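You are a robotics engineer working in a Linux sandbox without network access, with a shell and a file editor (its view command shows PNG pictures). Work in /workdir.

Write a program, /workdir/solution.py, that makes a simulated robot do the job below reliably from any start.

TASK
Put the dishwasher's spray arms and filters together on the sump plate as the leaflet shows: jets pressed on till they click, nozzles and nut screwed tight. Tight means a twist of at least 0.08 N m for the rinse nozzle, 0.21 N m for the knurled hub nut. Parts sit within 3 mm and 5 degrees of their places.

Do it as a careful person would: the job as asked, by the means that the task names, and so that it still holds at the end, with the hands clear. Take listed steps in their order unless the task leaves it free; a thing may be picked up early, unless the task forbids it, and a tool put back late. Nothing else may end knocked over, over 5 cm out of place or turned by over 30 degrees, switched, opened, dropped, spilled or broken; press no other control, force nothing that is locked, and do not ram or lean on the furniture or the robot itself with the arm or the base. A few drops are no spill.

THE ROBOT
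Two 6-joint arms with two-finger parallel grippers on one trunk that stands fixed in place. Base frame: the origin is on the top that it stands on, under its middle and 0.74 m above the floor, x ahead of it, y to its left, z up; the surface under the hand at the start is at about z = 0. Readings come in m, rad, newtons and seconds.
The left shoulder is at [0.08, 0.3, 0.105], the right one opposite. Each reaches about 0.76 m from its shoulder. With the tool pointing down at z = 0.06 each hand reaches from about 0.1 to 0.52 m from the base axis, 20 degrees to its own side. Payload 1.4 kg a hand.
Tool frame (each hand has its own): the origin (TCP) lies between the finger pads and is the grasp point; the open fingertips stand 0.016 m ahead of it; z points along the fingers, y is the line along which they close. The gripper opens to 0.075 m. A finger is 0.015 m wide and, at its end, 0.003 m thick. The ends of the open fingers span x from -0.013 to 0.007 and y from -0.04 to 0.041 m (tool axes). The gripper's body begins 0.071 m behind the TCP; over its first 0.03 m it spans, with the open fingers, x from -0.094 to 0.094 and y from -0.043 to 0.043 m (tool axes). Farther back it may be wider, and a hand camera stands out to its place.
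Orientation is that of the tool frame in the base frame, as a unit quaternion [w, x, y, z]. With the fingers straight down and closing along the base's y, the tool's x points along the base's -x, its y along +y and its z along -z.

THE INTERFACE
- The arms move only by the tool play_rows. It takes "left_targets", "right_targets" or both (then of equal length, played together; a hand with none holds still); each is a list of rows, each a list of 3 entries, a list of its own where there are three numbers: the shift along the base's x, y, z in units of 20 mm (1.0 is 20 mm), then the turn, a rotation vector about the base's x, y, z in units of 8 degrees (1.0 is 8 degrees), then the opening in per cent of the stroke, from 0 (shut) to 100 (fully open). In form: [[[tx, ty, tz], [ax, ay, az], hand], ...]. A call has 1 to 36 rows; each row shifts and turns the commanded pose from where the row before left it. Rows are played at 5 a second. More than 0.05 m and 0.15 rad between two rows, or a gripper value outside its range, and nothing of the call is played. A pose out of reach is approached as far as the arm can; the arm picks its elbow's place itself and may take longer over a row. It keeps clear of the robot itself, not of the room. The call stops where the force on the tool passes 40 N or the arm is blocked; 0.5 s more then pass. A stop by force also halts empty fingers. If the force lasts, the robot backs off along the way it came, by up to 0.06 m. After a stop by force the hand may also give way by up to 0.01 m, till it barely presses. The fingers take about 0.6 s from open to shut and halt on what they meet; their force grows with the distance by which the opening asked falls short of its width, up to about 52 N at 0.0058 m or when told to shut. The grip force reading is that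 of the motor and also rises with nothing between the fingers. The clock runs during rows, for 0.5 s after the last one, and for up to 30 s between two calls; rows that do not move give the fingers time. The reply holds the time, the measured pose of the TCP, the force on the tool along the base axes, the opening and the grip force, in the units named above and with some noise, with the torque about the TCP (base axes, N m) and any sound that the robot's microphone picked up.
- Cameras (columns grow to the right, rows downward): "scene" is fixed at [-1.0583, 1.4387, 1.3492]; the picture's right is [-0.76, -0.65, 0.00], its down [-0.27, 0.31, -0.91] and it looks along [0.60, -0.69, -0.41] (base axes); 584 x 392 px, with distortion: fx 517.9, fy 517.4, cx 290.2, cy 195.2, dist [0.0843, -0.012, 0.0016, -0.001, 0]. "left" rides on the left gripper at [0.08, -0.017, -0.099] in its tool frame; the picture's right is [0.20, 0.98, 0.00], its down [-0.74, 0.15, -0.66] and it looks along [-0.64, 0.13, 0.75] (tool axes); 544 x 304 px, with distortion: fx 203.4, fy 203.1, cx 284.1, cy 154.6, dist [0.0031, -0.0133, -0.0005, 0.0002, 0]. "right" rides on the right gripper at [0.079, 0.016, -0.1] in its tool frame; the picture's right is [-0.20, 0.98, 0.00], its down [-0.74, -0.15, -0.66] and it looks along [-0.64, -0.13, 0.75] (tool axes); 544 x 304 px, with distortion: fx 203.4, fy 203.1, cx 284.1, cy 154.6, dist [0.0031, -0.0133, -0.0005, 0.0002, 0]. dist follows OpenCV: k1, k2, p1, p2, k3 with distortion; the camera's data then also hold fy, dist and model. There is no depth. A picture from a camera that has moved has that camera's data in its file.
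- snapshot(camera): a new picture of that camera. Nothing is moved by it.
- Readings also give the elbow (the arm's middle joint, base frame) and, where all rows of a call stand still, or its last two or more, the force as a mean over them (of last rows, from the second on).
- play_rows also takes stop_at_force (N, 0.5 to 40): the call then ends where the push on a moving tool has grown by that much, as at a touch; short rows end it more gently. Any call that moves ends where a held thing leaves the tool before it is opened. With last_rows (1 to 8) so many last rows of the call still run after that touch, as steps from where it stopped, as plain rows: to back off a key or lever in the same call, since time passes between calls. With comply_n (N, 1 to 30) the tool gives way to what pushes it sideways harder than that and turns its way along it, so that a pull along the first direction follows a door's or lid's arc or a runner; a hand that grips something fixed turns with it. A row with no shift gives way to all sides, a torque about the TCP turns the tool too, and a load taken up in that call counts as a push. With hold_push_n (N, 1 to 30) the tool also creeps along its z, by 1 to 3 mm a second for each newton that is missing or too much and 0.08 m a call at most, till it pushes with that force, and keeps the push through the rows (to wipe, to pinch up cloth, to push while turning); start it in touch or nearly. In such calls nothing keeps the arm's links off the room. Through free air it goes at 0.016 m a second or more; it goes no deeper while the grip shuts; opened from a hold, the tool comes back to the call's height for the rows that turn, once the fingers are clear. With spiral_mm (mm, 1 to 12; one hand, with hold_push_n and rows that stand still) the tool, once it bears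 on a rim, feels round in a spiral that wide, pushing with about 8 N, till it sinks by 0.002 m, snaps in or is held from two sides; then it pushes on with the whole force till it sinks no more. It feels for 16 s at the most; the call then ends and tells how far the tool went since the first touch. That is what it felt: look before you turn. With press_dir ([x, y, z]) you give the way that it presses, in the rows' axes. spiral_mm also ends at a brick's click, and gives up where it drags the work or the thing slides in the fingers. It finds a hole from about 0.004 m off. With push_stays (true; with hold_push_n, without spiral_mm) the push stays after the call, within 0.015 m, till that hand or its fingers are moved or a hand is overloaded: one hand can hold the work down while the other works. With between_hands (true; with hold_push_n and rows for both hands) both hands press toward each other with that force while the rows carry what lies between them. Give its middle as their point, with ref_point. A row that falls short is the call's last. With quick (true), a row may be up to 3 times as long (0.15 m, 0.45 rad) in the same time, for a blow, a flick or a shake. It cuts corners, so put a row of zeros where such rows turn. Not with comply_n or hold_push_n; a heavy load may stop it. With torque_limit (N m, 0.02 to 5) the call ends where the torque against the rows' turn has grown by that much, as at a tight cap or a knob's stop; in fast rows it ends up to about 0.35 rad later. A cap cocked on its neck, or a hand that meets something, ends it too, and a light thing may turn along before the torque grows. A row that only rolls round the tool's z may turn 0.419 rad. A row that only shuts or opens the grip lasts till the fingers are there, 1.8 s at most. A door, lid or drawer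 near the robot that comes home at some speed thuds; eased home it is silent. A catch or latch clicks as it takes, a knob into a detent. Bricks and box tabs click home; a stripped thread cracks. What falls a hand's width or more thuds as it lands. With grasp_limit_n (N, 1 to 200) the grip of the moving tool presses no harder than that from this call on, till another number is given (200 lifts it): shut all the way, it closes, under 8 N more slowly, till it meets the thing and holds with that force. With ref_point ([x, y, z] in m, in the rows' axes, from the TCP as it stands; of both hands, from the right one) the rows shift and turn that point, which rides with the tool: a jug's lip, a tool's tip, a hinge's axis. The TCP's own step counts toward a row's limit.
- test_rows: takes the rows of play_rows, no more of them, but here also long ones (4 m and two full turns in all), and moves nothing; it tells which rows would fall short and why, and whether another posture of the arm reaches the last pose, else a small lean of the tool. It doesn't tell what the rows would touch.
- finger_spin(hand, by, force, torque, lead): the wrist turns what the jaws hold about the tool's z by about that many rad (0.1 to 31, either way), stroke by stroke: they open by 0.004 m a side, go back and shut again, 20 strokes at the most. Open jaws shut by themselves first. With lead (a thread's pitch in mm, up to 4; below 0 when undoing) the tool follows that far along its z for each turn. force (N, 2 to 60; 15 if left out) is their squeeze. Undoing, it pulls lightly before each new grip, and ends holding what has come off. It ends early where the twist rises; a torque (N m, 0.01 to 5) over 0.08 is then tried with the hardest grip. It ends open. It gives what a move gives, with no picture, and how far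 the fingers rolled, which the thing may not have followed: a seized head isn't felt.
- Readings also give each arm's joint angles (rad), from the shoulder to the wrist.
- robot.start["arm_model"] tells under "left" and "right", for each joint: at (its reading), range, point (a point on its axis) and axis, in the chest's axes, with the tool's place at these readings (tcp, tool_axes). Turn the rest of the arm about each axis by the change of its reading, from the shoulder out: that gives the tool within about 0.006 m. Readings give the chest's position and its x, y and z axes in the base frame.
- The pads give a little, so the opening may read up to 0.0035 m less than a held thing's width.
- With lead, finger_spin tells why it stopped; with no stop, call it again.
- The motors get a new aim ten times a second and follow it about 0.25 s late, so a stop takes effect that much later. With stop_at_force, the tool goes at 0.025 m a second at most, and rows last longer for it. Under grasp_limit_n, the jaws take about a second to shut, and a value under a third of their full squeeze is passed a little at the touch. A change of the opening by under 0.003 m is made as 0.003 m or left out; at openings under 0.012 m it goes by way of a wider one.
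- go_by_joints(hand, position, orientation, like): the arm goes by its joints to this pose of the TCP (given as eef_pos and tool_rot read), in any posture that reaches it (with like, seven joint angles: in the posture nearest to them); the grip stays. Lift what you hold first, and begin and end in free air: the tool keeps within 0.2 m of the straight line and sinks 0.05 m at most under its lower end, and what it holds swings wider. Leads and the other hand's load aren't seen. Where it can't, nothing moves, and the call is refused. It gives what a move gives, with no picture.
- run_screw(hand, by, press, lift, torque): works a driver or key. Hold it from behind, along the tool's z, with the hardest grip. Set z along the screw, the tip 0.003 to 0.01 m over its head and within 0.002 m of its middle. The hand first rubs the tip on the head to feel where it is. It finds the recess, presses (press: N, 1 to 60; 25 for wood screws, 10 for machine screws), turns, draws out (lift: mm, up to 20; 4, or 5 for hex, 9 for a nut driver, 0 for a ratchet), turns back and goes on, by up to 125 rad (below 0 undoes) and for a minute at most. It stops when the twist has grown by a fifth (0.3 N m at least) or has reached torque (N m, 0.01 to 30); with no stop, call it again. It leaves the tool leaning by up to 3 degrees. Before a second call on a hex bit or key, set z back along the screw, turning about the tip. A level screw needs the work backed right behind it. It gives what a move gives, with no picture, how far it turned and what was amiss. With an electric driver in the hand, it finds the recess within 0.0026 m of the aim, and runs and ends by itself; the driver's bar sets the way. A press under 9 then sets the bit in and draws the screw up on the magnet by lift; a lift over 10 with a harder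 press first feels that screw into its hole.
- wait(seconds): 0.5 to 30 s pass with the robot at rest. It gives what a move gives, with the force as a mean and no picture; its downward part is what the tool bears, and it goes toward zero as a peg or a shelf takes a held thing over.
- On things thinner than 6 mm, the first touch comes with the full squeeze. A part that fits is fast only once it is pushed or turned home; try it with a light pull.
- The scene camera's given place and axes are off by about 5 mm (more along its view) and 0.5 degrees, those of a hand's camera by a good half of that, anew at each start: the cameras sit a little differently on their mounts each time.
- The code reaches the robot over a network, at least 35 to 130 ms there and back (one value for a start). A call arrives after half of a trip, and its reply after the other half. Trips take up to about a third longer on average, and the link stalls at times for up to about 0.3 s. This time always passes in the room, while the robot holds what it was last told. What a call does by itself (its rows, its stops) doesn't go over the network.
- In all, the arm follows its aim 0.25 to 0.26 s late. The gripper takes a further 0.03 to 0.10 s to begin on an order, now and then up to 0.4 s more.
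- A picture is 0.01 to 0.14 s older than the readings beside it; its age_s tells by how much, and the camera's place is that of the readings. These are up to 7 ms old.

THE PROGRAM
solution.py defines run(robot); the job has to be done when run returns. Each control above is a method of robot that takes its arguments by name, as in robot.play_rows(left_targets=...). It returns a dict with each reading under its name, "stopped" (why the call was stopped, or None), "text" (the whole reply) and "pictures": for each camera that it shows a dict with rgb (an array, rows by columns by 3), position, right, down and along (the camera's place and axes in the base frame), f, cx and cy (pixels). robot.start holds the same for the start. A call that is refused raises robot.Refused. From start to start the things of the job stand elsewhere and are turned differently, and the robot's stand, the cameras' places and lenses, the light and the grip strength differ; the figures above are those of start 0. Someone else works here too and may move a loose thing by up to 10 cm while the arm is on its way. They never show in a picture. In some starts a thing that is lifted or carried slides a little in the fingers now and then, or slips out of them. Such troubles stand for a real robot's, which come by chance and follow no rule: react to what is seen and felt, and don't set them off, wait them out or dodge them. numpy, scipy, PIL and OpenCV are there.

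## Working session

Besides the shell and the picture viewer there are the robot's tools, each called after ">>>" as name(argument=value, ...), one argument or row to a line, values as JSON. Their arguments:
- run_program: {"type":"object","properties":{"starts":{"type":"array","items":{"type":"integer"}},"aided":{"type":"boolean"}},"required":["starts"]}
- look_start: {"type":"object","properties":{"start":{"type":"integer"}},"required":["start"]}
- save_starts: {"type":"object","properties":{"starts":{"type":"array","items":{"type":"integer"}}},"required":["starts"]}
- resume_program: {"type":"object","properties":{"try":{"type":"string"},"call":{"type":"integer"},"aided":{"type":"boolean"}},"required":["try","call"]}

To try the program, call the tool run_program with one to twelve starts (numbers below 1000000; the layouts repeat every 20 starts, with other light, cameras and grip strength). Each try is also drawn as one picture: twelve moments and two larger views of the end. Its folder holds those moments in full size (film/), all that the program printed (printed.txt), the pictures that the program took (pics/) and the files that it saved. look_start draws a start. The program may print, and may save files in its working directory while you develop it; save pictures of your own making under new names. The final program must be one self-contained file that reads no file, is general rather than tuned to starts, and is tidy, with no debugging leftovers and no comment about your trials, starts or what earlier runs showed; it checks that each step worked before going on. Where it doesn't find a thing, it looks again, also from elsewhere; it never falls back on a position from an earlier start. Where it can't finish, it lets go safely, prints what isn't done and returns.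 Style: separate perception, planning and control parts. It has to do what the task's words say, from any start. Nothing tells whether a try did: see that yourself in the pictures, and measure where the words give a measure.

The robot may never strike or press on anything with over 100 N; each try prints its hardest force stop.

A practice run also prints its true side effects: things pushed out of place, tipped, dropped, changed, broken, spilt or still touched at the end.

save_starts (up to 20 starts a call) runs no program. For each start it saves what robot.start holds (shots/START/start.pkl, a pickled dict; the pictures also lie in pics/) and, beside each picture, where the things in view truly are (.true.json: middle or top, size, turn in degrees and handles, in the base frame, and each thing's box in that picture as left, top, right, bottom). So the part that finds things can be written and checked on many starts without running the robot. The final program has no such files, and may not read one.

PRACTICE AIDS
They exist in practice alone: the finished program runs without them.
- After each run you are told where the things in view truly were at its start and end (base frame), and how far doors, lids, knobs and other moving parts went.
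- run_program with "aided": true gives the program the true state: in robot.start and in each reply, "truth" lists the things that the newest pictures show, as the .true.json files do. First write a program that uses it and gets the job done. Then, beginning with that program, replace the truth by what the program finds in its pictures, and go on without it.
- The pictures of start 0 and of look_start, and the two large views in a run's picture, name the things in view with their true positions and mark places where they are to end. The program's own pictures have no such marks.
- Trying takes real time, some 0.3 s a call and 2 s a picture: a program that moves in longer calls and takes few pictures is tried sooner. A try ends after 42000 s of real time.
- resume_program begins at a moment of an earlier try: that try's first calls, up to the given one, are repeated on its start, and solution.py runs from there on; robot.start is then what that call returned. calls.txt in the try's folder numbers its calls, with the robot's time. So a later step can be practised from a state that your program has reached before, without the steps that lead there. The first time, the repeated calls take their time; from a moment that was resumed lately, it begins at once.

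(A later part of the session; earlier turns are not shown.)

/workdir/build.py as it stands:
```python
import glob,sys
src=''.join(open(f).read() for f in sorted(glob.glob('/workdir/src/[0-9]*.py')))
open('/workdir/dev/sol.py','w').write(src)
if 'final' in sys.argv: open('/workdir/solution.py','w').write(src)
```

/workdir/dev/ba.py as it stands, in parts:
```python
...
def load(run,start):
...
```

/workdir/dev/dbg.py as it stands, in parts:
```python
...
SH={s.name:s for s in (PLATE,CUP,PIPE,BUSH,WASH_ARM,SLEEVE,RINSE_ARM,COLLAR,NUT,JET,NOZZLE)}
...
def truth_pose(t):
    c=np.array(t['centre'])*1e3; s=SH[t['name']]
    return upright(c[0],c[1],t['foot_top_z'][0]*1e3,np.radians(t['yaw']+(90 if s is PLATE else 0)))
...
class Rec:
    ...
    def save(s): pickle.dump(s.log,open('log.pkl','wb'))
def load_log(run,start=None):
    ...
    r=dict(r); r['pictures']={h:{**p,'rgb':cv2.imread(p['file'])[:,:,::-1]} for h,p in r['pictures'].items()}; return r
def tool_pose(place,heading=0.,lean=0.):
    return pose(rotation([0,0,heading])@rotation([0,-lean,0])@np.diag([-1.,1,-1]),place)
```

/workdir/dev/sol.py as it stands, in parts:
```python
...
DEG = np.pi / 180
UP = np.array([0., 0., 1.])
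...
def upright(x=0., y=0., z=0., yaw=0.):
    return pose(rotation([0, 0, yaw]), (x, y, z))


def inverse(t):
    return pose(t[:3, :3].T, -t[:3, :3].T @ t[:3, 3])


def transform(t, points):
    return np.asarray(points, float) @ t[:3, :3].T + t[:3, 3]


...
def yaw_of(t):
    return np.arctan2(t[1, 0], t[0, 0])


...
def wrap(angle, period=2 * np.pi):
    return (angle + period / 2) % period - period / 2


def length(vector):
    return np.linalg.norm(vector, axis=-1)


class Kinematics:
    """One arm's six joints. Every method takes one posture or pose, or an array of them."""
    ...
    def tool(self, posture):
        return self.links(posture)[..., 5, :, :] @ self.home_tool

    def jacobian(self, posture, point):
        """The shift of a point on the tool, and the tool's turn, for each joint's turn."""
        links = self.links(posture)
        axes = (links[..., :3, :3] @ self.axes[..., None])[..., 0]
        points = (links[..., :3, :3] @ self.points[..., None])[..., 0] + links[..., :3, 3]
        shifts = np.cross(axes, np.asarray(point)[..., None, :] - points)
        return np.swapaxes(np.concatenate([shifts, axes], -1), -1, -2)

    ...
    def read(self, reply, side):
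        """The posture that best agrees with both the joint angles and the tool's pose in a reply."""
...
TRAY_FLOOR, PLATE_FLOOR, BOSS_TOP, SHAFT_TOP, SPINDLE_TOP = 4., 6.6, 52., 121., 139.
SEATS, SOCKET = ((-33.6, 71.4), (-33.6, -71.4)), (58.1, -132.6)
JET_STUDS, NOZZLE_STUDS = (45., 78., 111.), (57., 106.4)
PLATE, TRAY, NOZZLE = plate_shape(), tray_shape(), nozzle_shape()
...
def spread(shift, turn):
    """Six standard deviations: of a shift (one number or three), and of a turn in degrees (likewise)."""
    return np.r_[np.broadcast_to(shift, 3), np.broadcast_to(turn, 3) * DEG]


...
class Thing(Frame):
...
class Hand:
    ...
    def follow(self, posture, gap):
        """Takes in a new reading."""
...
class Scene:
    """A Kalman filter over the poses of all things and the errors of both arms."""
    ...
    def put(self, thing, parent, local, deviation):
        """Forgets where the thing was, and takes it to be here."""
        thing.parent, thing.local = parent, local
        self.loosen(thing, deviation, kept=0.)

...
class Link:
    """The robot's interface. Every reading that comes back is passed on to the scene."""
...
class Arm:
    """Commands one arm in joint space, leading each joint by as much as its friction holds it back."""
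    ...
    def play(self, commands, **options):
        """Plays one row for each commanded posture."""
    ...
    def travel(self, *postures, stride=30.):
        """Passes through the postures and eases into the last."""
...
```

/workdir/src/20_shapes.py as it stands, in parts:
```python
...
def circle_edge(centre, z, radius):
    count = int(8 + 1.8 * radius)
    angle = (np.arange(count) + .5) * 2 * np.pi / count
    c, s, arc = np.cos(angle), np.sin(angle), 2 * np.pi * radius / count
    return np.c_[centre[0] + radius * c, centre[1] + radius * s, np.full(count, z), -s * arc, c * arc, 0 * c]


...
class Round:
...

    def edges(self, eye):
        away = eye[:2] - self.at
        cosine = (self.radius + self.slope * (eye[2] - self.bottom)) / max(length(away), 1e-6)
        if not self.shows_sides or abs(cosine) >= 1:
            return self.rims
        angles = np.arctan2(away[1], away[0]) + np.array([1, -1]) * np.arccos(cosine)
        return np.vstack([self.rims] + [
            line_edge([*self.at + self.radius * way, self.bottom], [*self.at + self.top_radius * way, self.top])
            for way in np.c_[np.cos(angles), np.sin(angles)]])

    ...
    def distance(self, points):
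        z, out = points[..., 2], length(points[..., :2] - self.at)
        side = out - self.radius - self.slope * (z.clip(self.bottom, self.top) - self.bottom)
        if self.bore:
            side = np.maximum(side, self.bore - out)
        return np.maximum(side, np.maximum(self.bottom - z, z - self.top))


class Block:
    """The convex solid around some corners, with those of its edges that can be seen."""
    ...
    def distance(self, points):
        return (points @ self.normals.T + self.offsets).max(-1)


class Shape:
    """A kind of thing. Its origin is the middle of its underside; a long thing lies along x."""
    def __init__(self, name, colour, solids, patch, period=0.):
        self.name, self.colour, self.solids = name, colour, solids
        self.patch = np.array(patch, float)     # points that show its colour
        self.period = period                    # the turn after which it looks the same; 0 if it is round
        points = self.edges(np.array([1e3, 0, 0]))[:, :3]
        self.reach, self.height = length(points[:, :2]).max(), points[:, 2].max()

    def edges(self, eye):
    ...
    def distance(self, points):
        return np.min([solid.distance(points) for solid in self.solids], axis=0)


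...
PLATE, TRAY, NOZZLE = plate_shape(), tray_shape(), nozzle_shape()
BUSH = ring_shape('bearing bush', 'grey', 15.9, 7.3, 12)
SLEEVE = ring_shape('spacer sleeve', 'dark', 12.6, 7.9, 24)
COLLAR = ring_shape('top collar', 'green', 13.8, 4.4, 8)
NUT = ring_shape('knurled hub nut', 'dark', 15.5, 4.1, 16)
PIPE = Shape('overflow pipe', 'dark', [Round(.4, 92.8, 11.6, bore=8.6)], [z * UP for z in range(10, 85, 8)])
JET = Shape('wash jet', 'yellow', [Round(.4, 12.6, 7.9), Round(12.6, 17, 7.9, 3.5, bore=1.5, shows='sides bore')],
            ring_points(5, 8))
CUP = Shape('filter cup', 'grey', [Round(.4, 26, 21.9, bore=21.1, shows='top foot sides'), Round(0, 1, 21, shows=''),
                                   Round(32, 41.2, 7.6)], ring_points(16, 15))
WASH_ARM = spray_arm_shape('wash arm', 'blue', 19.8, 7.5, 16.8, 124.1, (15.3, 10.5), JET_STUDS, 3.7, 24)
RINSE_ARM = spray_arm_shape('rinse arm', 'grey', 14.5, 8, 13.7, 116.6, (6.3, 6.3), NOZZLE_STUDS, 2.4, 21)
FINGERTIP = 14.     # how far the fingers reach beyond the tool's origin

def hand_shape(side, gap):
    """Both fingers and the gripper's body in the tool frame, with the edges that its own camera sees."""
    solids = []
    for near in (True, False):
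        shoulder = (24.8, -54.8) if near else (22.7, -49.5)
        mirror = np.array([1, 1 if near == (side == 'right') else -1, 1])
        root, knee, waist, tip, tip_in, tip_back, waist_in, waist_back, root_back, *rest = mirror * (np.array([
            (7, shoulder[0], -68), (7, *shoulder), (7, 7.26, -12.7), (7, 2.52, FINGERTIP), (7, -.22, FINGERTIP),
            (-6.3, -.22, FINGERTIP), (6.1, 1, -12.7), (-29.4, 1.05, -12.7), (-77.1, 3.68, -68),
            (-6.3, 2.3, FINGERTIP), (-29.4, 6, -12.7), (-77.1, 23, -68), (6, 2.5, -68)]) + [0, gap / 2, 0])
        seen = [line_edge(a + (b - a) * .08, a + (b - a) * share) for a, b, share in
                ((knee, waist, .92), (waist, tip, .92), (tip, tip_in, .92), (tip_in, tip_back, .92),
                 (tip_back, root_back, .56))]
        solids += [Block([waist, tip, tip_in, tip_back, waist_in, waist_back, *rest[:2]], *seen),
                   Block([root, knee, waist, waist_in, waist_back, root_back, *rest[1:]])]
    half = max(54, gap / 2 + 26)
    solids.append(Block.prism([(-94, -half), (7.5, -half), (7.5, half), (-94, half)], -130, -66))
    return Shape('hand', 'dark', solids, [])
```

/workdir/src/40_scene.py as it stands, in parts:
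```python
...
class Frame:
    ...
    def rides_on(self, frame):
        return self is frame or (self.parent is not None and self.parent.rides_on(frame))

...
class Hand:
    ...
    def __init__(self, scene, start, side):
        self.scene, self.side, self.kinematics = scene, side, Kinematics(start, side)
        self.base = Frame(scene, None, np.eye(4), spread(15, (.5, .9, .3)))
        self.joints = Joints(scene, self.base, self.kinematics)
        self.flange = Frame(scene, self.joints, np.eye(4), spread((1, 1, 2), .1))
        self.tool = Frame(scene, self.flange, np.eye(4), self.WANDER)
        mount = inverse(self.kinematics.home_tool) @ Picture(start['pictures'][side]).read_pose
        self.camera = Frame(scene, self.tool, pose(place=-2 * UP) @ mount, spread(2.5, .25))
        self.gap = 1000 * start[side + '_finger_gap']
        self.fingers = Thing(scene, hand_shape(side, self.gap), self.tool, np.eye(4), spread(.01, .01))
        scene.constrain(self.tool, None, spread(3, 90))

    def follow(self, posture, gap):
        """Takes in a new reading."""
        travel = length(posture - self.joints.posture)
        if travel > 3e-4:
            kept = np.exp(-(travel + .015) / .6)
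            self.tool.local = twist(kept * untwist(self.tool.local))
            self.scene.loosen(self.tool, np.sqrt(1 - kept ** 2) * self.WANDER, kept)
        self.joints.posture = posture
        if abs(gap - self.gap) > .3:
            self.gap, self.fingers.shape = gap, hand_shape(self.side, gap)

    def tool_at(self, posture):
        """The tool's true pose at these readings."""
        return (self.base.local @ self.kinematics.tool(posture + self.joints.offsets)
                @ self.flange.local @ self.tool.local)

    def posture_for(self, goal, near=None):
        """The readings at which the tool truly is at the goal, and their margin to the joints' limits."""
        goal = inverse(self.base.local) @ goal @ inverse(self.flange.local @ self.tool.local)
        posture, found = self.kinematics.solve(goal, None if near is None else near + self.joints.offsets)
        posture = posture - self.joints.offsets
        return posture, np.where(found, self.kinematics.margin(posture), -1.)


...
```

>>> run_program(
  starts=[1],
  aided=true,
)

```text
start 1: the program ran to its end; ended at 47 s after 27 calls; force stops 0; side effects: none; picture: runs/008_start1/film.png
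truly, at the start (base frame, m): sump plate middle [0.32, -0.02, 0.07], turned -90.0 degrees; filter cup middle [0.45, 0.345, 0.025], turned -90.0 degrees; filter cup middle [0.445, -0.335, 0.025], turned -90.0 degrees; overflow pipe middle [0.445, -0.402, 0.051], turned -90.0 degrees; bearing bush middle [0.388, 0.368, 0.01], turned -90.0 degrees; wash arm middle [0.35, 0.228, 0.017], turned 0.0 degrees; spacer sleeve middle [0.377, 0.276, 0.016], turned 1.0 degrees; rinse arm middle [0.35, -0.265, 0.015], turned 0.0 degrees; top collar middle [0.342, -0.317, 0.008], turned -54.0 degrees; knurled hub nut middle [0.36, -0.404, 0.012], turned -90.0 degrees; wash jet middle [0.242, 0.37, 0.013], turned -90.0 degrees; wash jet middle [0.242, 0.315, 0.013], turned -90.0 degrees; wash jet middle [0.288, 0.37, 0.013], turned -90.0 degrees; wash jet middle [0.288, 0.315, 0.013], turned -90.0 degrees; wash jet middle [0.334, 0.37, 0.013], turned -90.0 degrees; wash jet middle [0.334, 0.315, 0.013], turned -90.0 degrees
truly, at the end (base frame, m): sump plate middle [0.32, -0.02, 0.07], turned -90.0 degrees; filter cup middle [0.45, 0.345, 0.025], turned -90.0 degrees; filter cup middle [0.445, -0.335, 0.025], turned -90.0 degrees; overflow pipe middle [0.445, -0.402, 0.051], turned -90.0 degrees; bearing bush middle [0.388, 0.368, 0.01], turned -90.0 degrees; wash arm middle [0.35, 0.228, 0.017], turned 0.0 degrees; spacer sleeve middle [0.377, 0.276, 0.016], turned 1.0 degrees; rinse arm middle [0.35, -0.265, 0.015], turned 0.0 degrees; top collar middle [0.342, -0.317, 0.008], turned -54.0 degrees; knurled hub nut middle [0.36, -0.404, 0.012], turned -90.0 degrees; wash jet middle [0.242, 0.37, 0.013], turned -90.0 degrees; wash jet middle [0.242, 0.315, 0.013], turned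 -90.0 degrees; wash jet middle [0.288, 0.37, 0.013], turned -90.0 degrees; wash jet middle [0.288, 0.315, 0.013], turned -90.0 degrees; wash jet middle [0.334, 0.37, 0.013], turned -90.0 degrees; wash jet middle [0.334, 0.315, 0.013], turned -90.0 degrees
opped in row 8 (left hand): the force on the tool changed by as much as was asked; the commanded pose now lies on the row's line, as far along as the tool got
    t: 36.2 | left_eef_pos: [0.1696, 0.11, 0.0187] | left_tool_rot: [0.002, 0.501, 0.865, 0.001] | left_wrist_force: [-0.3, 0.2, 0.0] | left_torque: [0.06, 0.03, -0.02] | left_finger_gap: 0.0 | left_gripper_force: 39.3 | left_joint angles: [1.049, 0.058, 0.0, 2.203, 0.878, 1.574, -0.002] | left_elbow: [0.0779, 0.2689, 0.3691] | right_eef_pos: [0.3973
still cmd [170. 110. -16.] is [169.78 110.24  18.56] dq [  -2.79   76.     74.18 -147.3    -3.08    0.6 ] F [0.6, -0.7, 0.7] [0.01, -0.02, -0.02] None
push15 cmd [170. 110. -16.] is [169.77 109.23  17.93] dq [  -5.02   75.01   73.12 -141.76   -3.33   -0.82] F [0.8, -1.8, 16.3] [0.05, 0.02, 0.03] None
    t: 41.2 | left_eef_pos: [0.1697, 0.1091, 0.0178] | left_tool_rot: [0.004, 0.502, 0.865, 0.0] | left_wrist_force: [0.8, -1.8, 16.3] | left_mean force: [0.82, -1.46, 14.03] | left_torque: [0.05, 0.02, 0.03] | left_finger_gap: 0.0 | left_gripper_force: 39.1 | left_joint angles: [1.051, 0.059, 0.0, 2.204, 0.873, 1.574, 0.0] | left_elbow: [0.0779, 0.2
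still cmd [170. 110. -16.] is [169.75 109.26  18.02] dq [  -5.02   75.67   72.89 -141.83   -3.33   -0.82] F [0.7, -1.4, 15.5] [0.06, 0.01, 0.01] None
up40 cmd [170. 110. -16.] is [168.95 112.67  37.18] dq [  -0.86   93.59  131.64 -245.09   -3.01    2.65] F [-0.2, -0.2, -1.1] [0.04, 0.02, -0.01] None
spin cmd [170. 110. -16.] is [168.96 112.62  37.22] dq [  -0.91   93.64  131.78 -245.11   -2.98    2.63] F [0.8, 0.3, -2.0] [0.0, 0.0, 0.01] the jaws are shut, and hold nothing
    t: 46.3 | left_eef_pos: [0.1691, 0.1126, 0.0371] | left_tool_rot: [-0.008, 0.502, 0.865, 0.006] | left_wrist_force: [0.8, 0.3, -2.0] | left_mean force: [0.02, -0.21, -1.07] | left_torque: [0.0, 0.0, 0.01] | left_finger_gap: 0.0 | left_gripper_force: 39.0 | left_joint angles: [1.047, 0.04, 0.0, 2.145, 0.976, 1.574, -0.003] | left_elbow: [0.0751, 0
joints cmd [200. 200. 150.] is [199.31 199.55 147.26] dq [ -4.4   -1.43 -10.17   7.23   0.64   3.03] F [-1.7, -0.2, -2.7] [-0.02, -0.05, -0.01] None
    t: 47.4 | left_eef_pos: [0.1993, 0.1994, 0.1474] | left_tool_rot: [0.085, 0.004, 0.996, 0.001] | left_wrist_force: [-1.7, -0.2, -2.7] | left_torque: [-0.02, -0.05, -0.01] | left_finger_gap: 0.0 | left_gripper_force: 39.6 | left_joint angles: [0.579, -0.368, 0.0, 2.018, 1.349, 1.665, 0.565] | left_elbow: [-0.0031, 0.341, 0.3511] | right_eef_pos: [
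```

```bash
cd /workdir; cat runs/008_start1/printed.txt | cut -c1-220 | head -40; python3 - <<'EOF'
import pickle
log=pickle.load(open('/workdir/runs/008_start1/log.pkl','rb'))
for n,k,r in log[-7:]:
    print(n,{a:b for a,b in k.items() if 'targets' not in a}, [x for x in r.keys() if not x.startswith(('left','right'))]); print('   ',r['text'].split('\n')[0][:400], '||', r['text'].split('\n')[-1][:200])
EOF
```

```text
above cmd [168.46 111.08  56.41] is [168.36 109.06  58.5 ] dq [-3.18  3.6   6.52 -2.06  2.12 -0.94] F [1.2, -0.6, 0.4] [0.01, 0.02, -0.01] None
near cmd [169.03 112.06  21.59] is [167.84 109.63  24.71] dq [-8.76  5.96  8.59 -8.08 -0.42 -9.1 ] F [-0.4, 0.5, 1.9] [0.01, 0.01, 0.02] None
z15 cmd [170. 110.  15.] is [169.   107.9   18.32] dq [ -5.85   3.78  11.11 -12.14   2.17  -5.92] F [0.2, -0.5, 4.2] [0.0, -0.05, 0.0] None
z10 cmd [170. 110.  10.] is [169.09 107.89  18.3 ] dq [ -5.43  13.07  23.24 -33.47   2.2   -6.4 ] F [0.0, -0.1, 7.0] [0.0, -0.02, 0.02] None
z5 cmd [170. 110.   5.] is [169.19 107.96  17.87] dq [ -4.97  21.38  34.58 -53.98   2.1   -6.28] F [-1.5, -0.9, 11.8] [0.02, -0.01, 0.0] None
z0 cmd [170. 110.  -0.] is [169.05 107.88  17.81] dq [ -5.67  31.5   45.87 -75.47   2.08  -6.52] F [-0.9, -1.8, 16.7] [0.08, -0.01, 0.05] None
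z-5 cmd [170. 110.  -5.] is [168.98 107.82  17.78] dq [ -5.92  42.16  56.86 -97.13   1.91  -7.85] F [-0.4, -1.3, 20.6] [0.06, -0.02, 0.02] None
z-10 cmd [170. 110. -10.] is [169.   107.69  17.55] dq [  -6.06   53.03   66.95 -117.51    2.     -7.93] F [-1.5, -1.0, 25.6] [0.06, -0.05, 0.03] None
up cmd [170.91 108.43  53.6 ] is [168.86 110.71  49.55] dq [  0.55  -8.22 -11.26   4.21   3.91  -2.32] F [-0.1, 0.3, -0.7] [-0.06, -0.02, 0.01] None
above cmd [169.33 110.3   59.77] is [169.77 109.49  60.66] dq [  5.03 -10.38  11.79  -7.46   8.19   9.12] F [0.8, -0.8, 0.5] [0.0, 0.02, 0.0] None
near cmd [169.07 112.07  21.27] is [169.33 110.58  24.77] dq [-1.22 12.13  4.76 -4.41  1.73  3.37] F [-0.2, -0.5, 1.8] [0.05, 0.03, -0.02] None
z15 cmd [170. 110.  15.] is [170.65 110.3   17.09] dq [ 4.89  5.46  4.89 -7.68  3.61  7.77] F [-0.7, -0.8, 0.7] [0.05, 0.0, -0.03] None
z10 cmd [170. 110.  10.] is [171.06 108.95  14.61] dq [  3.81   9.07  12.69 -14.93   3.58   6.97] F [-0.7, 0.6, 6.2] [-0.01, 0.0, 0.01] None
z5 cmd [170. 110.   5.] is [171.07 108.79  14.45] dq [  3.26  19.46  26.3  -38.17   3.78   9.51] F [-1.5, 0.1, 10.7] [0.03, 0.02, 0.06] None
z0 cmd [170. 110.  -0.] is [170.54 108.46  14.17] dq [  0.62  31.31  38.42 -61.17   3.96   9.29] F [-1.2, 1.5, 15.6] [0.05, 0.06, 0.03] None
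z-5 cmd [170. 110.  -5.] is [170.62 108.53  13.96] dq [  0.77  46.2   48.43 -83.12   3.4    8.78] F [-3.2, 3.5, 19.0] [0.05, 0.01, 0.06] None
z-10 cmd [170. 110. -10.] is [170.44 109.38  11.81] dq [   1.47   56.63   54.1  -100.36    3.9    13.69] F [-4.8, 5.6, 25.7] [0.0, -0.02, 0.04] None
up cmd [170.79 108.48  53.85] is [169.26 110.17  50.27] dq [ 1.14 -8.29 -7.02  2.09  5.72  4.17] F [0.6, 0.2, -2.0] [-0.02, -0.01, 0.0] None
above cmd [170.88 109.53  39.96] is [170.33 110.55  39.33] dq [-3.76 -0.06 -3.31 -0.26 -7.23 -7.67] F [-1.5, 1.1, -0.4] [0.05, -0.03, 0.03] None
stop5 cmd [170. 110. -16.] is [169.78 110.24  18.56] dq [  -2.79   76.     74.18 -147.3    -3.08    0.6 ] F [-0.3, 0.2, 0.0] [0.06, 0.03, -0.02] stopped in row 8 (left hand): the force on the tool changed by as much as w
    t: 36.2 | left_eef_pos: [0.1696, 0.11, 0.0187] | left_tool_rot: [0.002, 0.501, 0.865, 0.001] | left_wrist_force: [-0.3, 0.2, 0.0] | left_torque: [0.06, 0.03, -0.02] | left_finger_gap: 0.0 | left_gripper_force: 39.3 |
still cmd [170. 110. -16.] is [169.78 110.24  18.56] dq [  -2.79   76.     74.18 -147.3    -3.08    0.6 ] F [0.6, -0.7, 0.7] [0.01, -0.02, -0.02] None
push15 cmd [170. 110. -16.] is [169.77 109.23  17.93] dq [  -5.02   75.01   73.12 -141.76   -3.33   -0.82] F [0.8, -1.8, 16.3] [0.05, 0.02, 0.03] None
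    t: 41.2 | left_eef_pos: [0.1697, 0.1091, 0.0178] | left_tool_rot: [0.004, 0.502, 0.865, 0.0] | left_wrist_force: [0.8, -1.8, 16.3] | left_mean force: [0.82, -1.46, 14.03] | left_torque: [0.05, 0.02, 0.03] | left_fing
still cmd [170. 110. -16.] is [169.75 109.26  18.02] dq [  -5.02   75.67   72.89 -141.83   -3.33   -0.82] F [0.7, -1.4, 15.5] [0.06, 0.01, 0.01] None
up40 cmd [170. 110. -16.] is [168.95 112.67  37.18] dq [  -0.86   93.59  131.64 -245.09   -3.01    2.65] F [-0.2, -0.2, -1.1] [0.04, 0.02, -0.01] None
spin cmd [170. 110. -16.] is [168.96 112.62  37.22] dq [  -0.91   93.64  131.78 -245.11   -2.98    2.63] F [0.8, 0.3, -2.0] [0.0, 0.0, 0.01] the jaws are shut, and hold nothing
    t: 46.3 | left_eef_pos: [0.1691, 0.1126, 0.0371] | left_tool_rot: [-0.008, 0.502, 0.865, 0.006] | left_wrist_force: [0.8, 0.3, -2.0] | left_mean force: [0.02, -0.21, -1.07] | left_torque: [0.0, 0.0, 0.01] | left_fing
joints cmd [200. 200. 150.] is [199.31 199.55 147.26] dq [ -4.4   -1.43 -10.17   7.23   0.64   3.03] F [-1.7, -0.2, -2.7] [-0.02, -0.05, -0.01] None
    t: 47.4 | left_eef_pos: [0.1993, 0.1994, 0.1474] | left_tool_rot: [0.085, 0.004, 0.996, 0.001] | left_wrist_force: [-1.7, -0.2, -2.7] | left_torque: [-0.02, -0.05, -0.01] | left_finger_gap: 0.0 | left_gripper_force: 
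play_rows {'stop_at_force': 5} ['stopped', 'text', 't', 'chest position', 'chest axes', 'head pan, tilt', 'stopped in row 8 (left hand)', 'truth', 'pictures']
    t: 36.2 || stopped in row 8 (left hand): the force on the tool changed by as much as was asked; the commanded pose now lies on the row's line, as far along as the tool got
play_rows {} ['stopped', 'text', 't', 'chest position', 'chest axes', 'head pan, tilt', 'truth', 'pictures']
    t: 37.6 || head pan, tilt: [0.023, 1.098]
play_rows {'hold_push_n': 15} ['stopped', 'text', 't', 'chest position', 'chest axes', 'head pan, tilt', 'truth', 'pictures']
    t: 41.2 || head pan, tilt: [0.023, 1.098]
play_rows {} ['stopped', 'text', 't', 'chest position', 'chest axes', 'head pan, tilt', 'truth', 'pictures']
    t: 42.6 || head pan, tilt: [0.023, 1.098]
play_rows {} ['stopped', 'text', 't', 'chest position', 'chest axes', 'head pan, tilt', 'truth', 'pictures']
    t: 44.2 || head pan, tilt: [0.023, 1.098]
finger_spin {'hand': 'left', 'by': 3.0, 'force': 10, 'lead': 1.0} ['stopped', 'text', 't', 'chest position', 'chest axes', 'head pan, tilt', 'fingers rolled', 'strokes', 'truth', 'pictures']
    t: 46.3 || stopped: the jaws are shut, and hold nothing
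go_by_joints {'hand': 'left', 'position': [0.19999999990979606, 0.20000000176337698, 0.14999999807021305], 'orientation': [0.08715574476469952, 1.1970124749861742e-09, 0.9961946979152773, -5.372041332997768e-09]} ['stopped', 'text', 't', 'chest position', 'chest axes', 'head pan, tilt', 'truth', 'pictures']
    t: 47.4 || head pan, tilt: [0.023, 1.098]
```

```bash
cd /workdir; cat > tmp/k1.py <<'EOF'
import sys; sys.path.insert(0,'dev')
from dbg import *
log=load_log(8,1); K=Kinematics(log[0][2],'left')
D=pickle.load(open('runs/008_start1/fr.pkl','rb'))
for tag,c,q,F,M in D[:19]:
    J=K.jacobian(q,K.tool(q)[:3,3]); tau=J[:3].T@np.array(F)/1e3+J[3:].T@np.array(M)
    print(tag,'dq',(c-q)*1e3,'tau',-tau,'k',-tau/(c-q))
print(K.points,K.axes,np.degrees(K.limits),K.home_tool)
EOF
python3 tmp/k1.py
```

```text
above dq [-3.18  3.6   6.52 -2.06  2.12 -0.94] tau [ 0.15  0.11  0.41  0.23 -0.11  0.04] k [ -48.49   31.39   62.32 -112.29  -52.76  -45.44]
near dq [-8.76  5.96  8.59 -8.08 -0.42 -9.1 ] tau [-0.    0.31  0.12 -0.25  0.02 -0.02] k [  0.25  52.59  13.94  31.1  -50.43   2.67]
z15 dq [ -5.85   3.78  11.11 -12.14   2.17  -5.92] tau [-0.02  0.91  0.98 -0.03 -0.03 -0.  ] k [  2.75 241.92  88.56   2.38 -13.32   0.6 ]
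z10 dq [ -5.43  13.07  23.24 -33.47   2.2   -6.4 ] tau [ 0.01  1.42  1.33 -0.27 -0.01 -0.02] k [ -1.67 108.92  57.1    8.13  -2.41   3.56]
z5 dq [ -4.97  21.38  34.58 -53.98   2.1   -6.28] tau [-0.39  2.36  2.16 -0.52  0.28 -0.08] k [ 77.73 110.48  62.61   9.58 132.34  12.4 ]
z0 dq [ -5.67  31.5   45.87 -75.47   2.08  -6.52] tau [-0.32  3.39  3.39 -0.52  0.24 -0.13] k [ 56.32 107.54  73.9    6.93 114.85  19.2 ]
z-5 dq [ -5.92  42.16  56.86 -97.13   1.91  -7.85] tau [-0.2   4.18  4.06 -0.72  0.13 -0.07] k [33.52 99.1  71.43  7.36 67.68  8.34]
z-10 dq [  -6.06   53.03   66.95 -117.51    2.     -7.93] tau [-0.37  5.13  4.71 -1.11  0.24 -0.11] k [ 60.61  96.76  70.38   9.43 120.55  14.02]
up dq [  0.55  -8.22 -11.26   4.21   3.91  -2.32] tau [ 0.02 -0.09 -0.17  0.02  0.   -0.01] k [43.19 11.44 15.39  4.49  0.44  2.93]
above dq [  5.03 -10.38  11.79  -7.46   8.19   9.12] tau [ 0.06  0.14  0.45  0.27 -0.04 -0.02] k [ 12.84 -13.33  38.11 -35.9   -5.21  -2.54]
near dq [-1.22 12.13  4.76 -4.41  1.73  3.37] tau [-0.11  0.33  0.54  0.08  0.06  0.01] k [ 92.25  26.98 112.98 -18.66  34.9    2.25]
z15 dq [ 4.89  5.46  4.89 -7.68  3.61  7.77] tau [-0.25  0.13  0.27  0.07  0.15  0.  ] k [-51.44  23.64  55.58  -9.22  40.59   0.07]
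z10 dq [  3.81   9.07  12.69 -14.93   3.58   6.97] tau [-0.06  1.18  1.33 -0.   -0.    0.  ] k [-14.98 129.64 105.     0.05  -1.07   0.04]
z5 dq [  3.26  19.46  26.3  -38.17   3.78   9.51] tau [-0.22  2.04  2.49  0.12  0.1  -0.07] k [-66.1  104.97  94.69  -3.08  25.39  -7.35]
z0 dq [  0.62  31.31  38.42 -61.17   3.96   9.29] tau [-0.03  2.89  3.35 -0.03 -0.07  0.02] k [-54.47  92.34  87.29   0.41 -18.81   2.17]
z-5 dq [  0.77  46.2   48.43 -83.12   3.4    8.78] tau [-0.17  3.35  3.34 -0.53 -0.02  0.05] k [-214.77   72.53   68.99    6.4    -6.89    5.44]
z-10 dq [   1.47   56.63   54.1  -100.36    3.9    13.69] tau [-0.26  4.48  4.2  -0.89 -0.02  0.12] k [-174.32   79.14   77.59    8.91   -5.5     8.4 ]
up dq [ 1.14 -8.29 -7.02  2.09  5.72  4.17] tau [ 0.14 -0.37 -0.5  -0.01 -0.09  0.01] k [118.99  44.62  70.53  -6.67 -14.99   2.96]
above dq [-3.76 -0.06 -3.31 -0.26 -7.23 -7.67] tau [-0.13 -0.22 -0.67 -0.42  0.07 -0.06] k [  35.29 3770.28  201.33 1640.15  -10.17    8.24]
[[ 60.  300.   64.1]
 [ 80.  299.8 105. ]
 [193.  299.  343.6]
 [444.9 297.2 357.2]
 [482.8 296.9 282.3]
 [442.5 297.  247.9]] [[ 0.    0.   -1.  ]
 [ 0.01  1.    0.  ]
 [ 0.01  1.    0.  ]
 [ 0.01  1.    0.  ]
 [ 1.   -0.01 -0.02]
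 [ 0.02  0.    1.  ]] [[-148.  173.]
 [ -88.  118.]
 [   2.  175.]
 [ -88.   88.]
 [   2.  178.]
 [-118.  118.]] [[ -1.    -0.    -0.02 395.8 ]
 [ -0.     1.    -0.   296.4 ]
 [  0.02  -0.    -1.   117.9 ]
 [  0.     0.     0.     1.  ]]
```

```bash
cd /workdir
python3 - <<'EOF'
import re
p='/workdir/src/20_shapes.py'; s=open(p).read()
s=s.replace('''        points = self.edges(np.array([1e3, 0, 0]))[:, :3]
        self.reach, self.height = length(points[:, :2]).max(), points[:, 2].max()
''','''        self.points = np.vstack([solid.points() for solid in solids])
        self.reach, self.height = length(self.points[:, :2]).max(), self.points[:, 2].max()
        self.box = self.points.min(0), self.points.max(0)
''')
s=s.replace('''    def edges(self, eye):
        away = eye[:2] - self.at
''','''    def points(self):
        """Some points all over its side."""
        heights = np.linspace(self.bottom, self.top, int((self.top - self.bottom) / 10) + 2)
        return np.vstack([circle_edge(self.at, z, self.radius + self.slope * (z - self.bottom))[::2, :3]
                          for z in heights])

    def edges(self, eye):
        away = eye[:2] - self.at
''')
s=s.replace('''    def edges(self, eye):
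        return self.lines
''','''    def points(self):
        return np.vstack([self.corners, self.lines[::2, :3]])

    def edges(self, eye):
        return self.lines
''')
s=s.replace('''        return np.min([solid.distance(points) for solid in self.solids], axis=0)
''','''        """The distance of points from the shape; far from it, a lower bound."""
        result = length(points - points.clip(*self.box))
        near = result < 25
        result[near] = np.min([solid.distance(points[near]) for solid in self.solids], axis=0)
        return result
''')
s=s.replace('''    return Shape('hand', 'dark', solids, [])''','''    lens = [(x, y * (1 if side == 'right' else -1), z) for y in (-9, 41)
            for x, z in ((98, -83), (62, -113), (114, -102), (78, -132))]
    return Shape('hand', 'dark', solids, []), Shape('hand', 'dark', solids + [Block(lens)], [])''')
s=s.replace('''    """Both fingers and the gripper's body in the tool frame, with the edges that its own camera sees."""''','''    """The hand in the tool frame: as its own camera sees it, and with that camera."""''')
s=s.replace('def hand_shape(side, gap):','def hand_shapes(side, gap):')
open(p,'w').write(s)
p='/workdir/src/40_scene.py'; s=open(p).read()
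s=s.replace("hand_shape(side, self.gap)","hand_shapes(side, self.gap)[0]").replace("hand_shape(self.side, gap)","hand_shapes(self.side, gap)[0]")
open(p,'w').write(s)
EOF
cat > src/60_planner.py <<'EOF'


# ======================================================================== planning

PAD = np.array([1., 0., 8.])    # where the pads hold a part, in the tool frame


def tool_pose(point, heading, lean):
    """The tool with its pads at the point, closing level, and leaning toward the heading. Takes arrays too."""
    heading, lean = np.broadcast_arrays(heading, lean)
    turn = Rotation.from_euler('ZY', np.stack([heading, np.pi - lean], -1).reshape(-1, 2)).as_matrix()
    result = np.zeros((*heading.shape, 4, 4))
    result[..., :3, :3], result[..., 3, 3] = turn.reshape(*heading.shape, 3, 3), 1
    result[..., :3, 3] = point - result[..., :3, :3] @ PAD
    return result


def heading_of(tool):
    return np.arctan2(-tool[..., 0, 1], tool[..., 1, 1])


def lean_of(tool):
    return np.arctan2(-tool[..., 2, 0], -tool[..., 2, 2])


def shifted(poses, shift):
    result = np.array(poses)
    result[..., :3, 3] += shift
    return result


class Grip:
    """How a kind of part is held: its width, how high the fingertips end, and how its flats repeat."""

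    def __init__(self, width, tips, period=0.):
        self.width, self.tips, self.period = width, tips, period

    def tools(self, where, heading, lean):
        height = self.tips + (FINGERTIP - PAD[2]) * np.cos(lean) + (7 - PAD[0]) * np.abs(np.sin(lean))
        return tool_pose(where[:3, 3] + np.multiply.outer(height, UP), heading, lean)

    def headings(self, where):
        return yaw_of(where) + np.arange(0, 2 * np.pi - 1e-6, self.period or 15 * DEG)


GRIPS = {CUP: Grip(15.2, 31), PIPE: Grip(23.2, 74), BUSH: Grip(31.8, 3), WASH_ARM: Grip(39.6, 3, np.pi),
         JET: Grip(15.8, 3), SLEEVE: Grip(25.2, 9), RINSE_ARM: Grip(29, 2.5, np.pi),
         NOZZLE: Grip(16.9, 2.5, np.pi / 3), COLLAR: Grip(27.6, 1.5), NUT: Grip(31, 4)}


class Seat:
    """Where a part belongs: a pose on another thing, entered straight down from `entry` above it."""

    def __init__(self, shape, on, local, entry):
        self.shape, self.on, self.local, self.entry = shape, on, local, entry

    def pose(self):
        return self.on.pose() @ self.local


class Plan:
    """Which hand takes a part, how it leans, and its headings when taking and when fitting the part."""

    def __init__(self, cost, side, lean, taking, fitting):
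        self.cost, self.side, self.lean, self.taking, self.fitting = cost, side, lean, taking, fitting


class Planner:
    LEANS = np.arange(0, 51, 5) * DEG
    ROOM = 18.  # kept from everything on the way

    def __init__(self, scene):
        self.scene = scene

    def clearance(self, hand, tools, gap, ignoring=(), loaded=False):
        """How near the hand, and what it holds if loaded, comes to anything at each of these poses."""
        shape = hand_shapes(hand.side, gap)[1]
        load = [thing for thing in self.scene.things if thing.rides_on(hand.tool)]
        bodies = [(shape, tools)] + [(thing.shape, tools @ thing.local) for thing in load if loaded]
        obstacles = [(thing.shape, thing.pose()) for thing in self.scene.things
                     if thing not in load and thing not in ignoring]
        obstacles += [(hand_shapes(other.side, other.gap)[1], other.tool.pose())
                      for other in self.scene.hands.values() if other is not hand]
        result = np.full(len(tools), 60.)
        for body, poses in bodies:
            points = body.points @ np.swapaxes(poses[:, :3, :3], 1, 2) + poses[:, None, :3, 3]
            result = np.minimum(result, points[..., 2].min(1))
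            low, high = points.min(1), points.max(1)
            for obstacle, where in obstacles:
                others = transform(where, obstacle.points)
                near = np.all((others.min(0) < high + 25) & (others.max(0) > low - 25), axis=1)
                if near.any():
                    inward = obstacle.distance(transform(inverse(where), points[near])).min(1)
                    outward = body.distance((others - poses[near, None, :3, 3]) @ poses[near, :3, :3]).min(1)
                    result[near] = np.min([result[near], inward, outward], axis=0)
        return result

    def _costs(self, hand, tools, rises, gap, ignoring):
        """What speaks against each tool pose, which must also be reached when risen by each of the rises."""
        postures, margins = hand.posture_for(shifted(tools, np.multiply.outer(rises, UP)[:, None]) if False else
                                             np.array([shifted(tools, rise * UP) for rise in rises]))
        margins, costs = margins.min(0), np.full(len(tools), np.inf)
        able = margins > 2 * DEG
        if able.any():
            room = self.clearance(hand, shifted(tools[able], rises[0] * UP), gap, ignoring)
            reach = length(tools[able, :2, 3] - hand.kinematics.base[:2])
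            costs[able] = (np.where(room > 0.5, 3 / room.clip(.5, 10), np.inf) + 6 * DEG / margins[able].clip(0, .3)
                           + .5 * postures[0, able, 5] ** 2 + (reach / 400) ** 2)
        return costs

    def plans(self, thing, seat, sides=('left', 'right'), swing=0.):
        """The ways to bring a part to its seat, best first. There the hand must be able to swing both ways."""
        grip, plans = GRIPS[thing.shape], []
        spare = 10. * (thing.shape is BUSH)
        for side in sides:
            hand, ends = self.scene.hands[side], []
            for where, rises, swings in ((thing.pose(), (0, 30), (0,)),
                                         (seat.pose(), (spare, seat.entry + 12), {-swing, 0, swing})):
                free = where is not thing.pose() and len(ends) and thing.shape is NOZZLE
                headings = Grip(0, 0).headings(where) if free else grip.headings(where)
                heading, lean = (each.ravel() for each in np.meshgrid(headings, self.LEANS))
                costs = np.mean([self._costs(hand, grip.tools(where, heading + turn, lean), rises, grip.width + 12,
                                             [thing]) for turn in swings], axis=0).reshape(len(self.LEANS), -1)
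                ends.append((costs.min(1), headings[costs.argmin(1)]))
            (taking_costs, takings), (fitting_costs, fittings) = ends
            costs = taking_costs + fitting_costs + (self.LEANS / (20 * DEG)) ** 2
            plans += [Plan(cost, side, *rest) for cost, *rest in zip(costs, self.LEANS, takings, fittings)
                      if np.isfinite(cost)]
        return sorted(plans, key=lambda plan: plan.cost)

    def _detours(self, hand, posture):
        """The posture itself, and others above it and nearer to the shoulder."""
        tool = hand.tool_at(posture)
        point, heading, lean = transform(tool, PAD), heading_of(tool), lean_of(tool)
        inward = np.r_[hand.kinematics.base[:2] - point[:2], 0]
        detours = [posture]
        for rise, back in ((20, 0), (45, 0), (80, 0), (120, 0), (170, 0), (40, .2), (90, .2), (150, .3)):
            tools = tool_pose(point + rise * UP + back * inward, heading, lean + np.arange(0, 41, 8) * DEG)
            postures, margins = hand.posture_for(tools, np.tile(posture, (len(tools), 1)))
            detours += list(postures[margins > DEG][:1])
        return detours

    def path(self, hand, goal):
        """Postures through which the hand, with what it holds, gets to the goal posture untouched."""
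        start = hand.joints.posture
        ends = hand.tool_at(np.array([start, goal]))
        end_room = self.clearance(hand, ends, hand.gap, loaded=True)
        known = {}

        def shortfall(a, b):
            key = a.tobytes() + b.tobytes()
            if key not in known:
                tools = hand.tool_at(np.linspace(a, b, int(length(b - a) / .03) + 3))
                wanted = (end_room - 1 + .15 * length(tools[:, None, :3, 3] - ends[:, :3, 3])).min(1)
                known[key] = (wanted.clip(None, self.ROOM) - self.clearance(hand, tools, hand.gap, loaded=True)).max()
            return known[key]

        routes = [(start, a, b, goal) for a in self._detours(hand, start) for b in self._detours(hand, goal)]
        for route in sorted(routes, key=lambda route: length(np.diff(route, axis=0)).sum()):
            if all(shortfall(route[i], route[i + 1]) <= 0 for i in (0, 2, 1)):
                return [b for a, b in zip(route, route[1:]) if a is not b] or [goal]
        raise Trouble('there is no free way for the %s hand' % hand.side)


class Trouble(Exception):
    """A step did not go as it should."""
EOF
python3 - <<'EOF'
p='/workdir/src/60_planner.py'; s=open(p).read()
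s=s.replace('''hand.posture_for(shifted(tools, np.multiply.outer(rises, UP)[:, None]) if False else
                                             np.array([shifted(tools, rise * UP) for rise in rises]))''','hand.posture_for(np.array([shifted(tools, rise * UP) for rise in rises]))')
s=s.replace("free = where is not thing.pose() and len(ends) and","free = len(ends) and")
open(p,'w').write(s)
p='/workdir/dev/dbg.py'; s=open(p).read()
s=s[:s.index('def tool_pose')]
s+='''def all_truth(n):
    import json,glob
    return json.load(open(f'/workdir/shots/{n}/pics/000_scene.true.json'))['things']
'''
open(p,'w').write(s)
EOF
python3 build.py; python3 - <<'EOF'
import sys; sys.path.insert(0,'/workdir/dev')
from dbg import *
import json,collections
for n in (0,1,10):
    for c in ('scene','left','right'):
        T=json.load(open(f'/workdir/shots/{n}/pics/000_{c}.true.json'))['things']; print(n,c,len(T),dict(collections.Counter(t['name'] for t in T)) if c=='scene' else '')
EOF
```

```text
0 scene 16 {'sump plate': 1, 'filter cup': 2, 'overflow pipe': 1, 'bearing bush': 1, 'wash arm': 1, 'spacer sleeve': 1, 'rinse arm': 1, 'top collar': 1, 'knurled hub nut': 1, 'wash jet': 3, 'rinse nozzle': 3}
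0 left 16 
0 right 16 
1 scene 16 {'sump plate': 1, 'filter cup': 2, 'overflow pipe': 1, 'bearing bush': 1, 'wash arm': 1, 'spacer sleeve': 1, 'rinse arm': 1, 'top collar': 1, 'knurled hub nut': 1, 'wash jet': 6}
1 left 16 
1 right 16 
10 scene 16 {'sump plate': 1, 'filter cup': 2, 'overflow pipe': 1, 'bearing bush': 1, 'wash arm': 1, 'spacer sleeve': 1, 'rinse arm': 1, 'top collar': 1, 'knurled hub nut': 1, 'wash jet': 6}
10 left 16 
10 right 16 
```

```bash
cd /workdir; cat >> dev/dbg.py <<'EOF'
def union_truth(n):
    import json
    out=[]
    for c in ('scene','left','right'):
        for t in json.load(open(f'/workdir/shots/{n%20}/pics/000_{c}.true.json'))['things']:
            if t['name'] in SH and not any(u['name']==t['name'] and np.allclose(u['centre'],t['centre'],atol=.004) for u in out): out.append(t)
    return out
def truth_scene(sc,n):
    for t in union_truth(n):
        s=SH[t['name']]; sc.things.append(Thing(sc,s,None,truth_pose(t),spread((1,1,.2),(.1,.1,1 if s.period else .01))))
    for t in sc.things:
        if t.shape is PLATE: return t
def seats_of(plate,wash,rinse):
    top=BOSS_TOP
    S=[Seat(CUP,plate,upright(*a,PLATE_FLOOR),13) for a in SEATS]+[Seat(PIPE,plate,upright(*SOCKET,PLATE_FLOOR),20)]
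    def ring(s,z,yaw=0): return Seat(s,plate,upright(0,0,z,yaw),SPINDLE_TOP-z)
    S+=[ring(BUSH,52),ring(WASH_ARM,64,90*DEG)]
    S+=[Seat(JET,wash,upright(k*x,0,17),8) for k in (1,-1) for x in JET_STUDS]
    S+=[ring(SLEEVE,81),ring(RINSE_ARM,105,35*DEG)]
    S+=[Seat(NOZZLE,rinse,upright(k*x,0,14),8) for k in (1,-1) for x in NOZZLE_STUDS]
    return S+[ring(COLLAR,121),ring(NUT,129)]
EOF
cat > tmp/p1.py <<'EOF'
import sys; sys.path.insert(0,'dev')
from dbg import *
for n in map(int,sys.argv[1:]):
    st=pickle.load(open(f'shots/{n}/start.pkl','rb')); sc=Scene(st); plate=truth_scene(sc,n); P=Planner(sc)
    for h,H in sc.hands.items(): H.follow(H.posture_for(tool_pose(np.array([150,480*(1 if h=='left' else -1),200]),70*DEG*(1 if h=='left' else -1),.3))[0],75)
    one=lambda s:[t for t in sc.things if t.shape is s and t.parent is None]
    print(n,len(sc.things),plate.place); t0=time.time(); out=[]
    for seat in seats_of(plate,one(WASH_ARM)[0],one(RINSE_ARM)[0]):
        c=one(seat.shape)
        if not c: continue
        c=sorted(c,key=lambda t:length(t.place-seat.pose()[:3,3]))[0]
        pl=P.plans(c,seat,swing=30*DEG*(seat.shape in(NUT,NOZZLE)))
        out.append('%s:%s'%(seat.shape.name.split()[-1],'%s%d(%d,%d)%.0f'%(pl[0].side[0].upper(),round(pl[0].lean/DEG),wrap(pl[0].taking)/DEG,wrap(pl[0].fitting)/DEG,pl[0].cost) if pl else 'NONE'))
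        sc.put(c,seat.on,seat.local,spread(1,1))
    print('   ',' '.join(out),round(time.time()-t0,1))
EOF
python3 tmp/p1.py 1 0 6 10 17
```

```text
1 16 [320. -20.   0.]
    cup:L5(0,0)3 cup:R5(0,0)3 pipe:R10(-15,29)3 bush:L15(14,-45)4 arm:L20(0,-90)5 jet:L5(0,-29)4 jet:L5(0,-29)3 jet:L5(0,-29)3 jet:L15(14,-45)4 jet:L20(14,-45)5 jet:L20(14,-45)5 sleeve:L20(0,-45)4 arm:R15(0,35)4 collar:R15(-9,45)4 nut:R15(-15,45)4 3.2
0 16 [335. -58.   0.]
    cup:L5(0,0)4 cup:R5(-15,0)3 pipe:R10(-15,13)4 bush:L20(0,-45)5 arm:L25(0,-90)5 jet:L10(0,-31)4 jet:L10(0,-61)4 jet:L10(0,-45)4 sleeve:L20(0,-45)5 arm:R15(0,33)4 nozzle:R15(-30,33)4 nozzle:R25(-30,33)5 nozzle:R10(-30,33)3 collar:R15(-15,44)4 nut:R15(-30,44)4 3.7
6 16 [335.  23.   0.]
    cup:L5(14,0)3 cup:R5(0,0)3 pipe:R10(-15,29)3 bush:L15(14,-45)4 arm:L20(0,-90)4 jet:L5(14,-31)4 jet:L5(14,-31)3 jet:L5(14,-31)3 jet:L10(29,-45)4 jet:L15(29,-45)4 jet:L15(29,-45)5 sleeve:L15(14,-45)4 arm:R20(0,33)4 collar:R20(0,58)5 nut:R20(-15,44)4 3.2
10 16 [ 286. -155.    0.]
    cup:L5(-16,-2)4 cup:R5(-31,-2)3 pipe:R10(-31,-2)3 bush:L30(-16,-62)6 arm:R10(0,88)5 jet:L15(-31,-76)5 jet:L15(-31,-62)4 jet:L10(-45,-47)4 jet:L30(-16,-76)7 jet:R25(73,13)6 jet:R25(73,13)6 sleeve:R20(58,27)5 arm:R10(0,33)3 collar:R10(-38,27)3 nut:R10(-45,27)3 2.8
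17 16 [ 337. -110.    0.]
    cup:L5(0,0)4 cup:R5(-15,0)3 pipe:R15(-30,15)4 bush:L25(0,-58)5 arm:L30(0,-89)6 jet:L15(-14,-29)5 jet:L10(0,-58)4 jet:L10(0,-44)4 jet:L25(0,-58)6 sleeve:L25(-15,-58)6 arm:R10(0,36)3 nozzle:R15(-30,36)4 nozzle:R20(-30,36)5 collar:R10(-30,31)4 nut:R10(-30,31)4 3.4
```

```bash
cd /workdir; cat > solution.py <<'EOF'
import sys; sys.path.insert(0,'/workdir/dev')
from dbg import *
def run(robot):
    rec=Rec(robot); sc=Scene(rec.start); link=Link(rec,sc); rng=np.random.default_rng(1); data=[]
    try:
        for side,sg in (('left',1),('right',-1)):
            A=Arm(link,side); K=A.kinematics; F=np.array([3,8,6,3,4,3])/1e3
            for p,h,l in (((300,260*sg,150),0,15),((200,200*sg,100),-40*sg,5),((340,150*sg,180),-30*sg,25)):
                q0=A.hand.posture_for(tool_pose(np.array(p),h*DEG,l*DEG))[0]; A.travel(q0)
                for mode in ('lead','dith1','dith2','dith3'):
                    for i in range(4):
                        q=q0+rng.normal(0,.006,6); t=time.time()
                        if mode=='lead':
                            c=q+F*np.sign(q-A.posture); A.play([c,c])
                        elif mode=='dith1':
                            A.play([q+F*a*(-1)**k for k,a in enumerate(np.linspace(2.5,.6,20))]+[q])
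                        elif mode=='dith2':
                            A.play([q+F*a*(-1)**k for k,a in enumerate(np.linspace(1.8,.5,14)) for _ in (0,1)]+[q])
                        else:
                            A.play([q+F*a*(-1)**k for k,a in enumerate(np.linspace(1.7,.7,6)) for _ in (0,1)]+[q])
                        print(side,mode,(A.posture-q)*1e3,K.tool(A.posture)[:3,3]-K.tool(q)[:3,3]); data.append((side,p,mode,q,A.posture))
            A.travel(A.hand.posture_for(tool_pose(np.array([250,330*sg,170]),0,.2))[0])
    finally: rec.save(); pickle.dump(data,open('fr.pkl','wb'))
EOF
```

```text
(no output)
```

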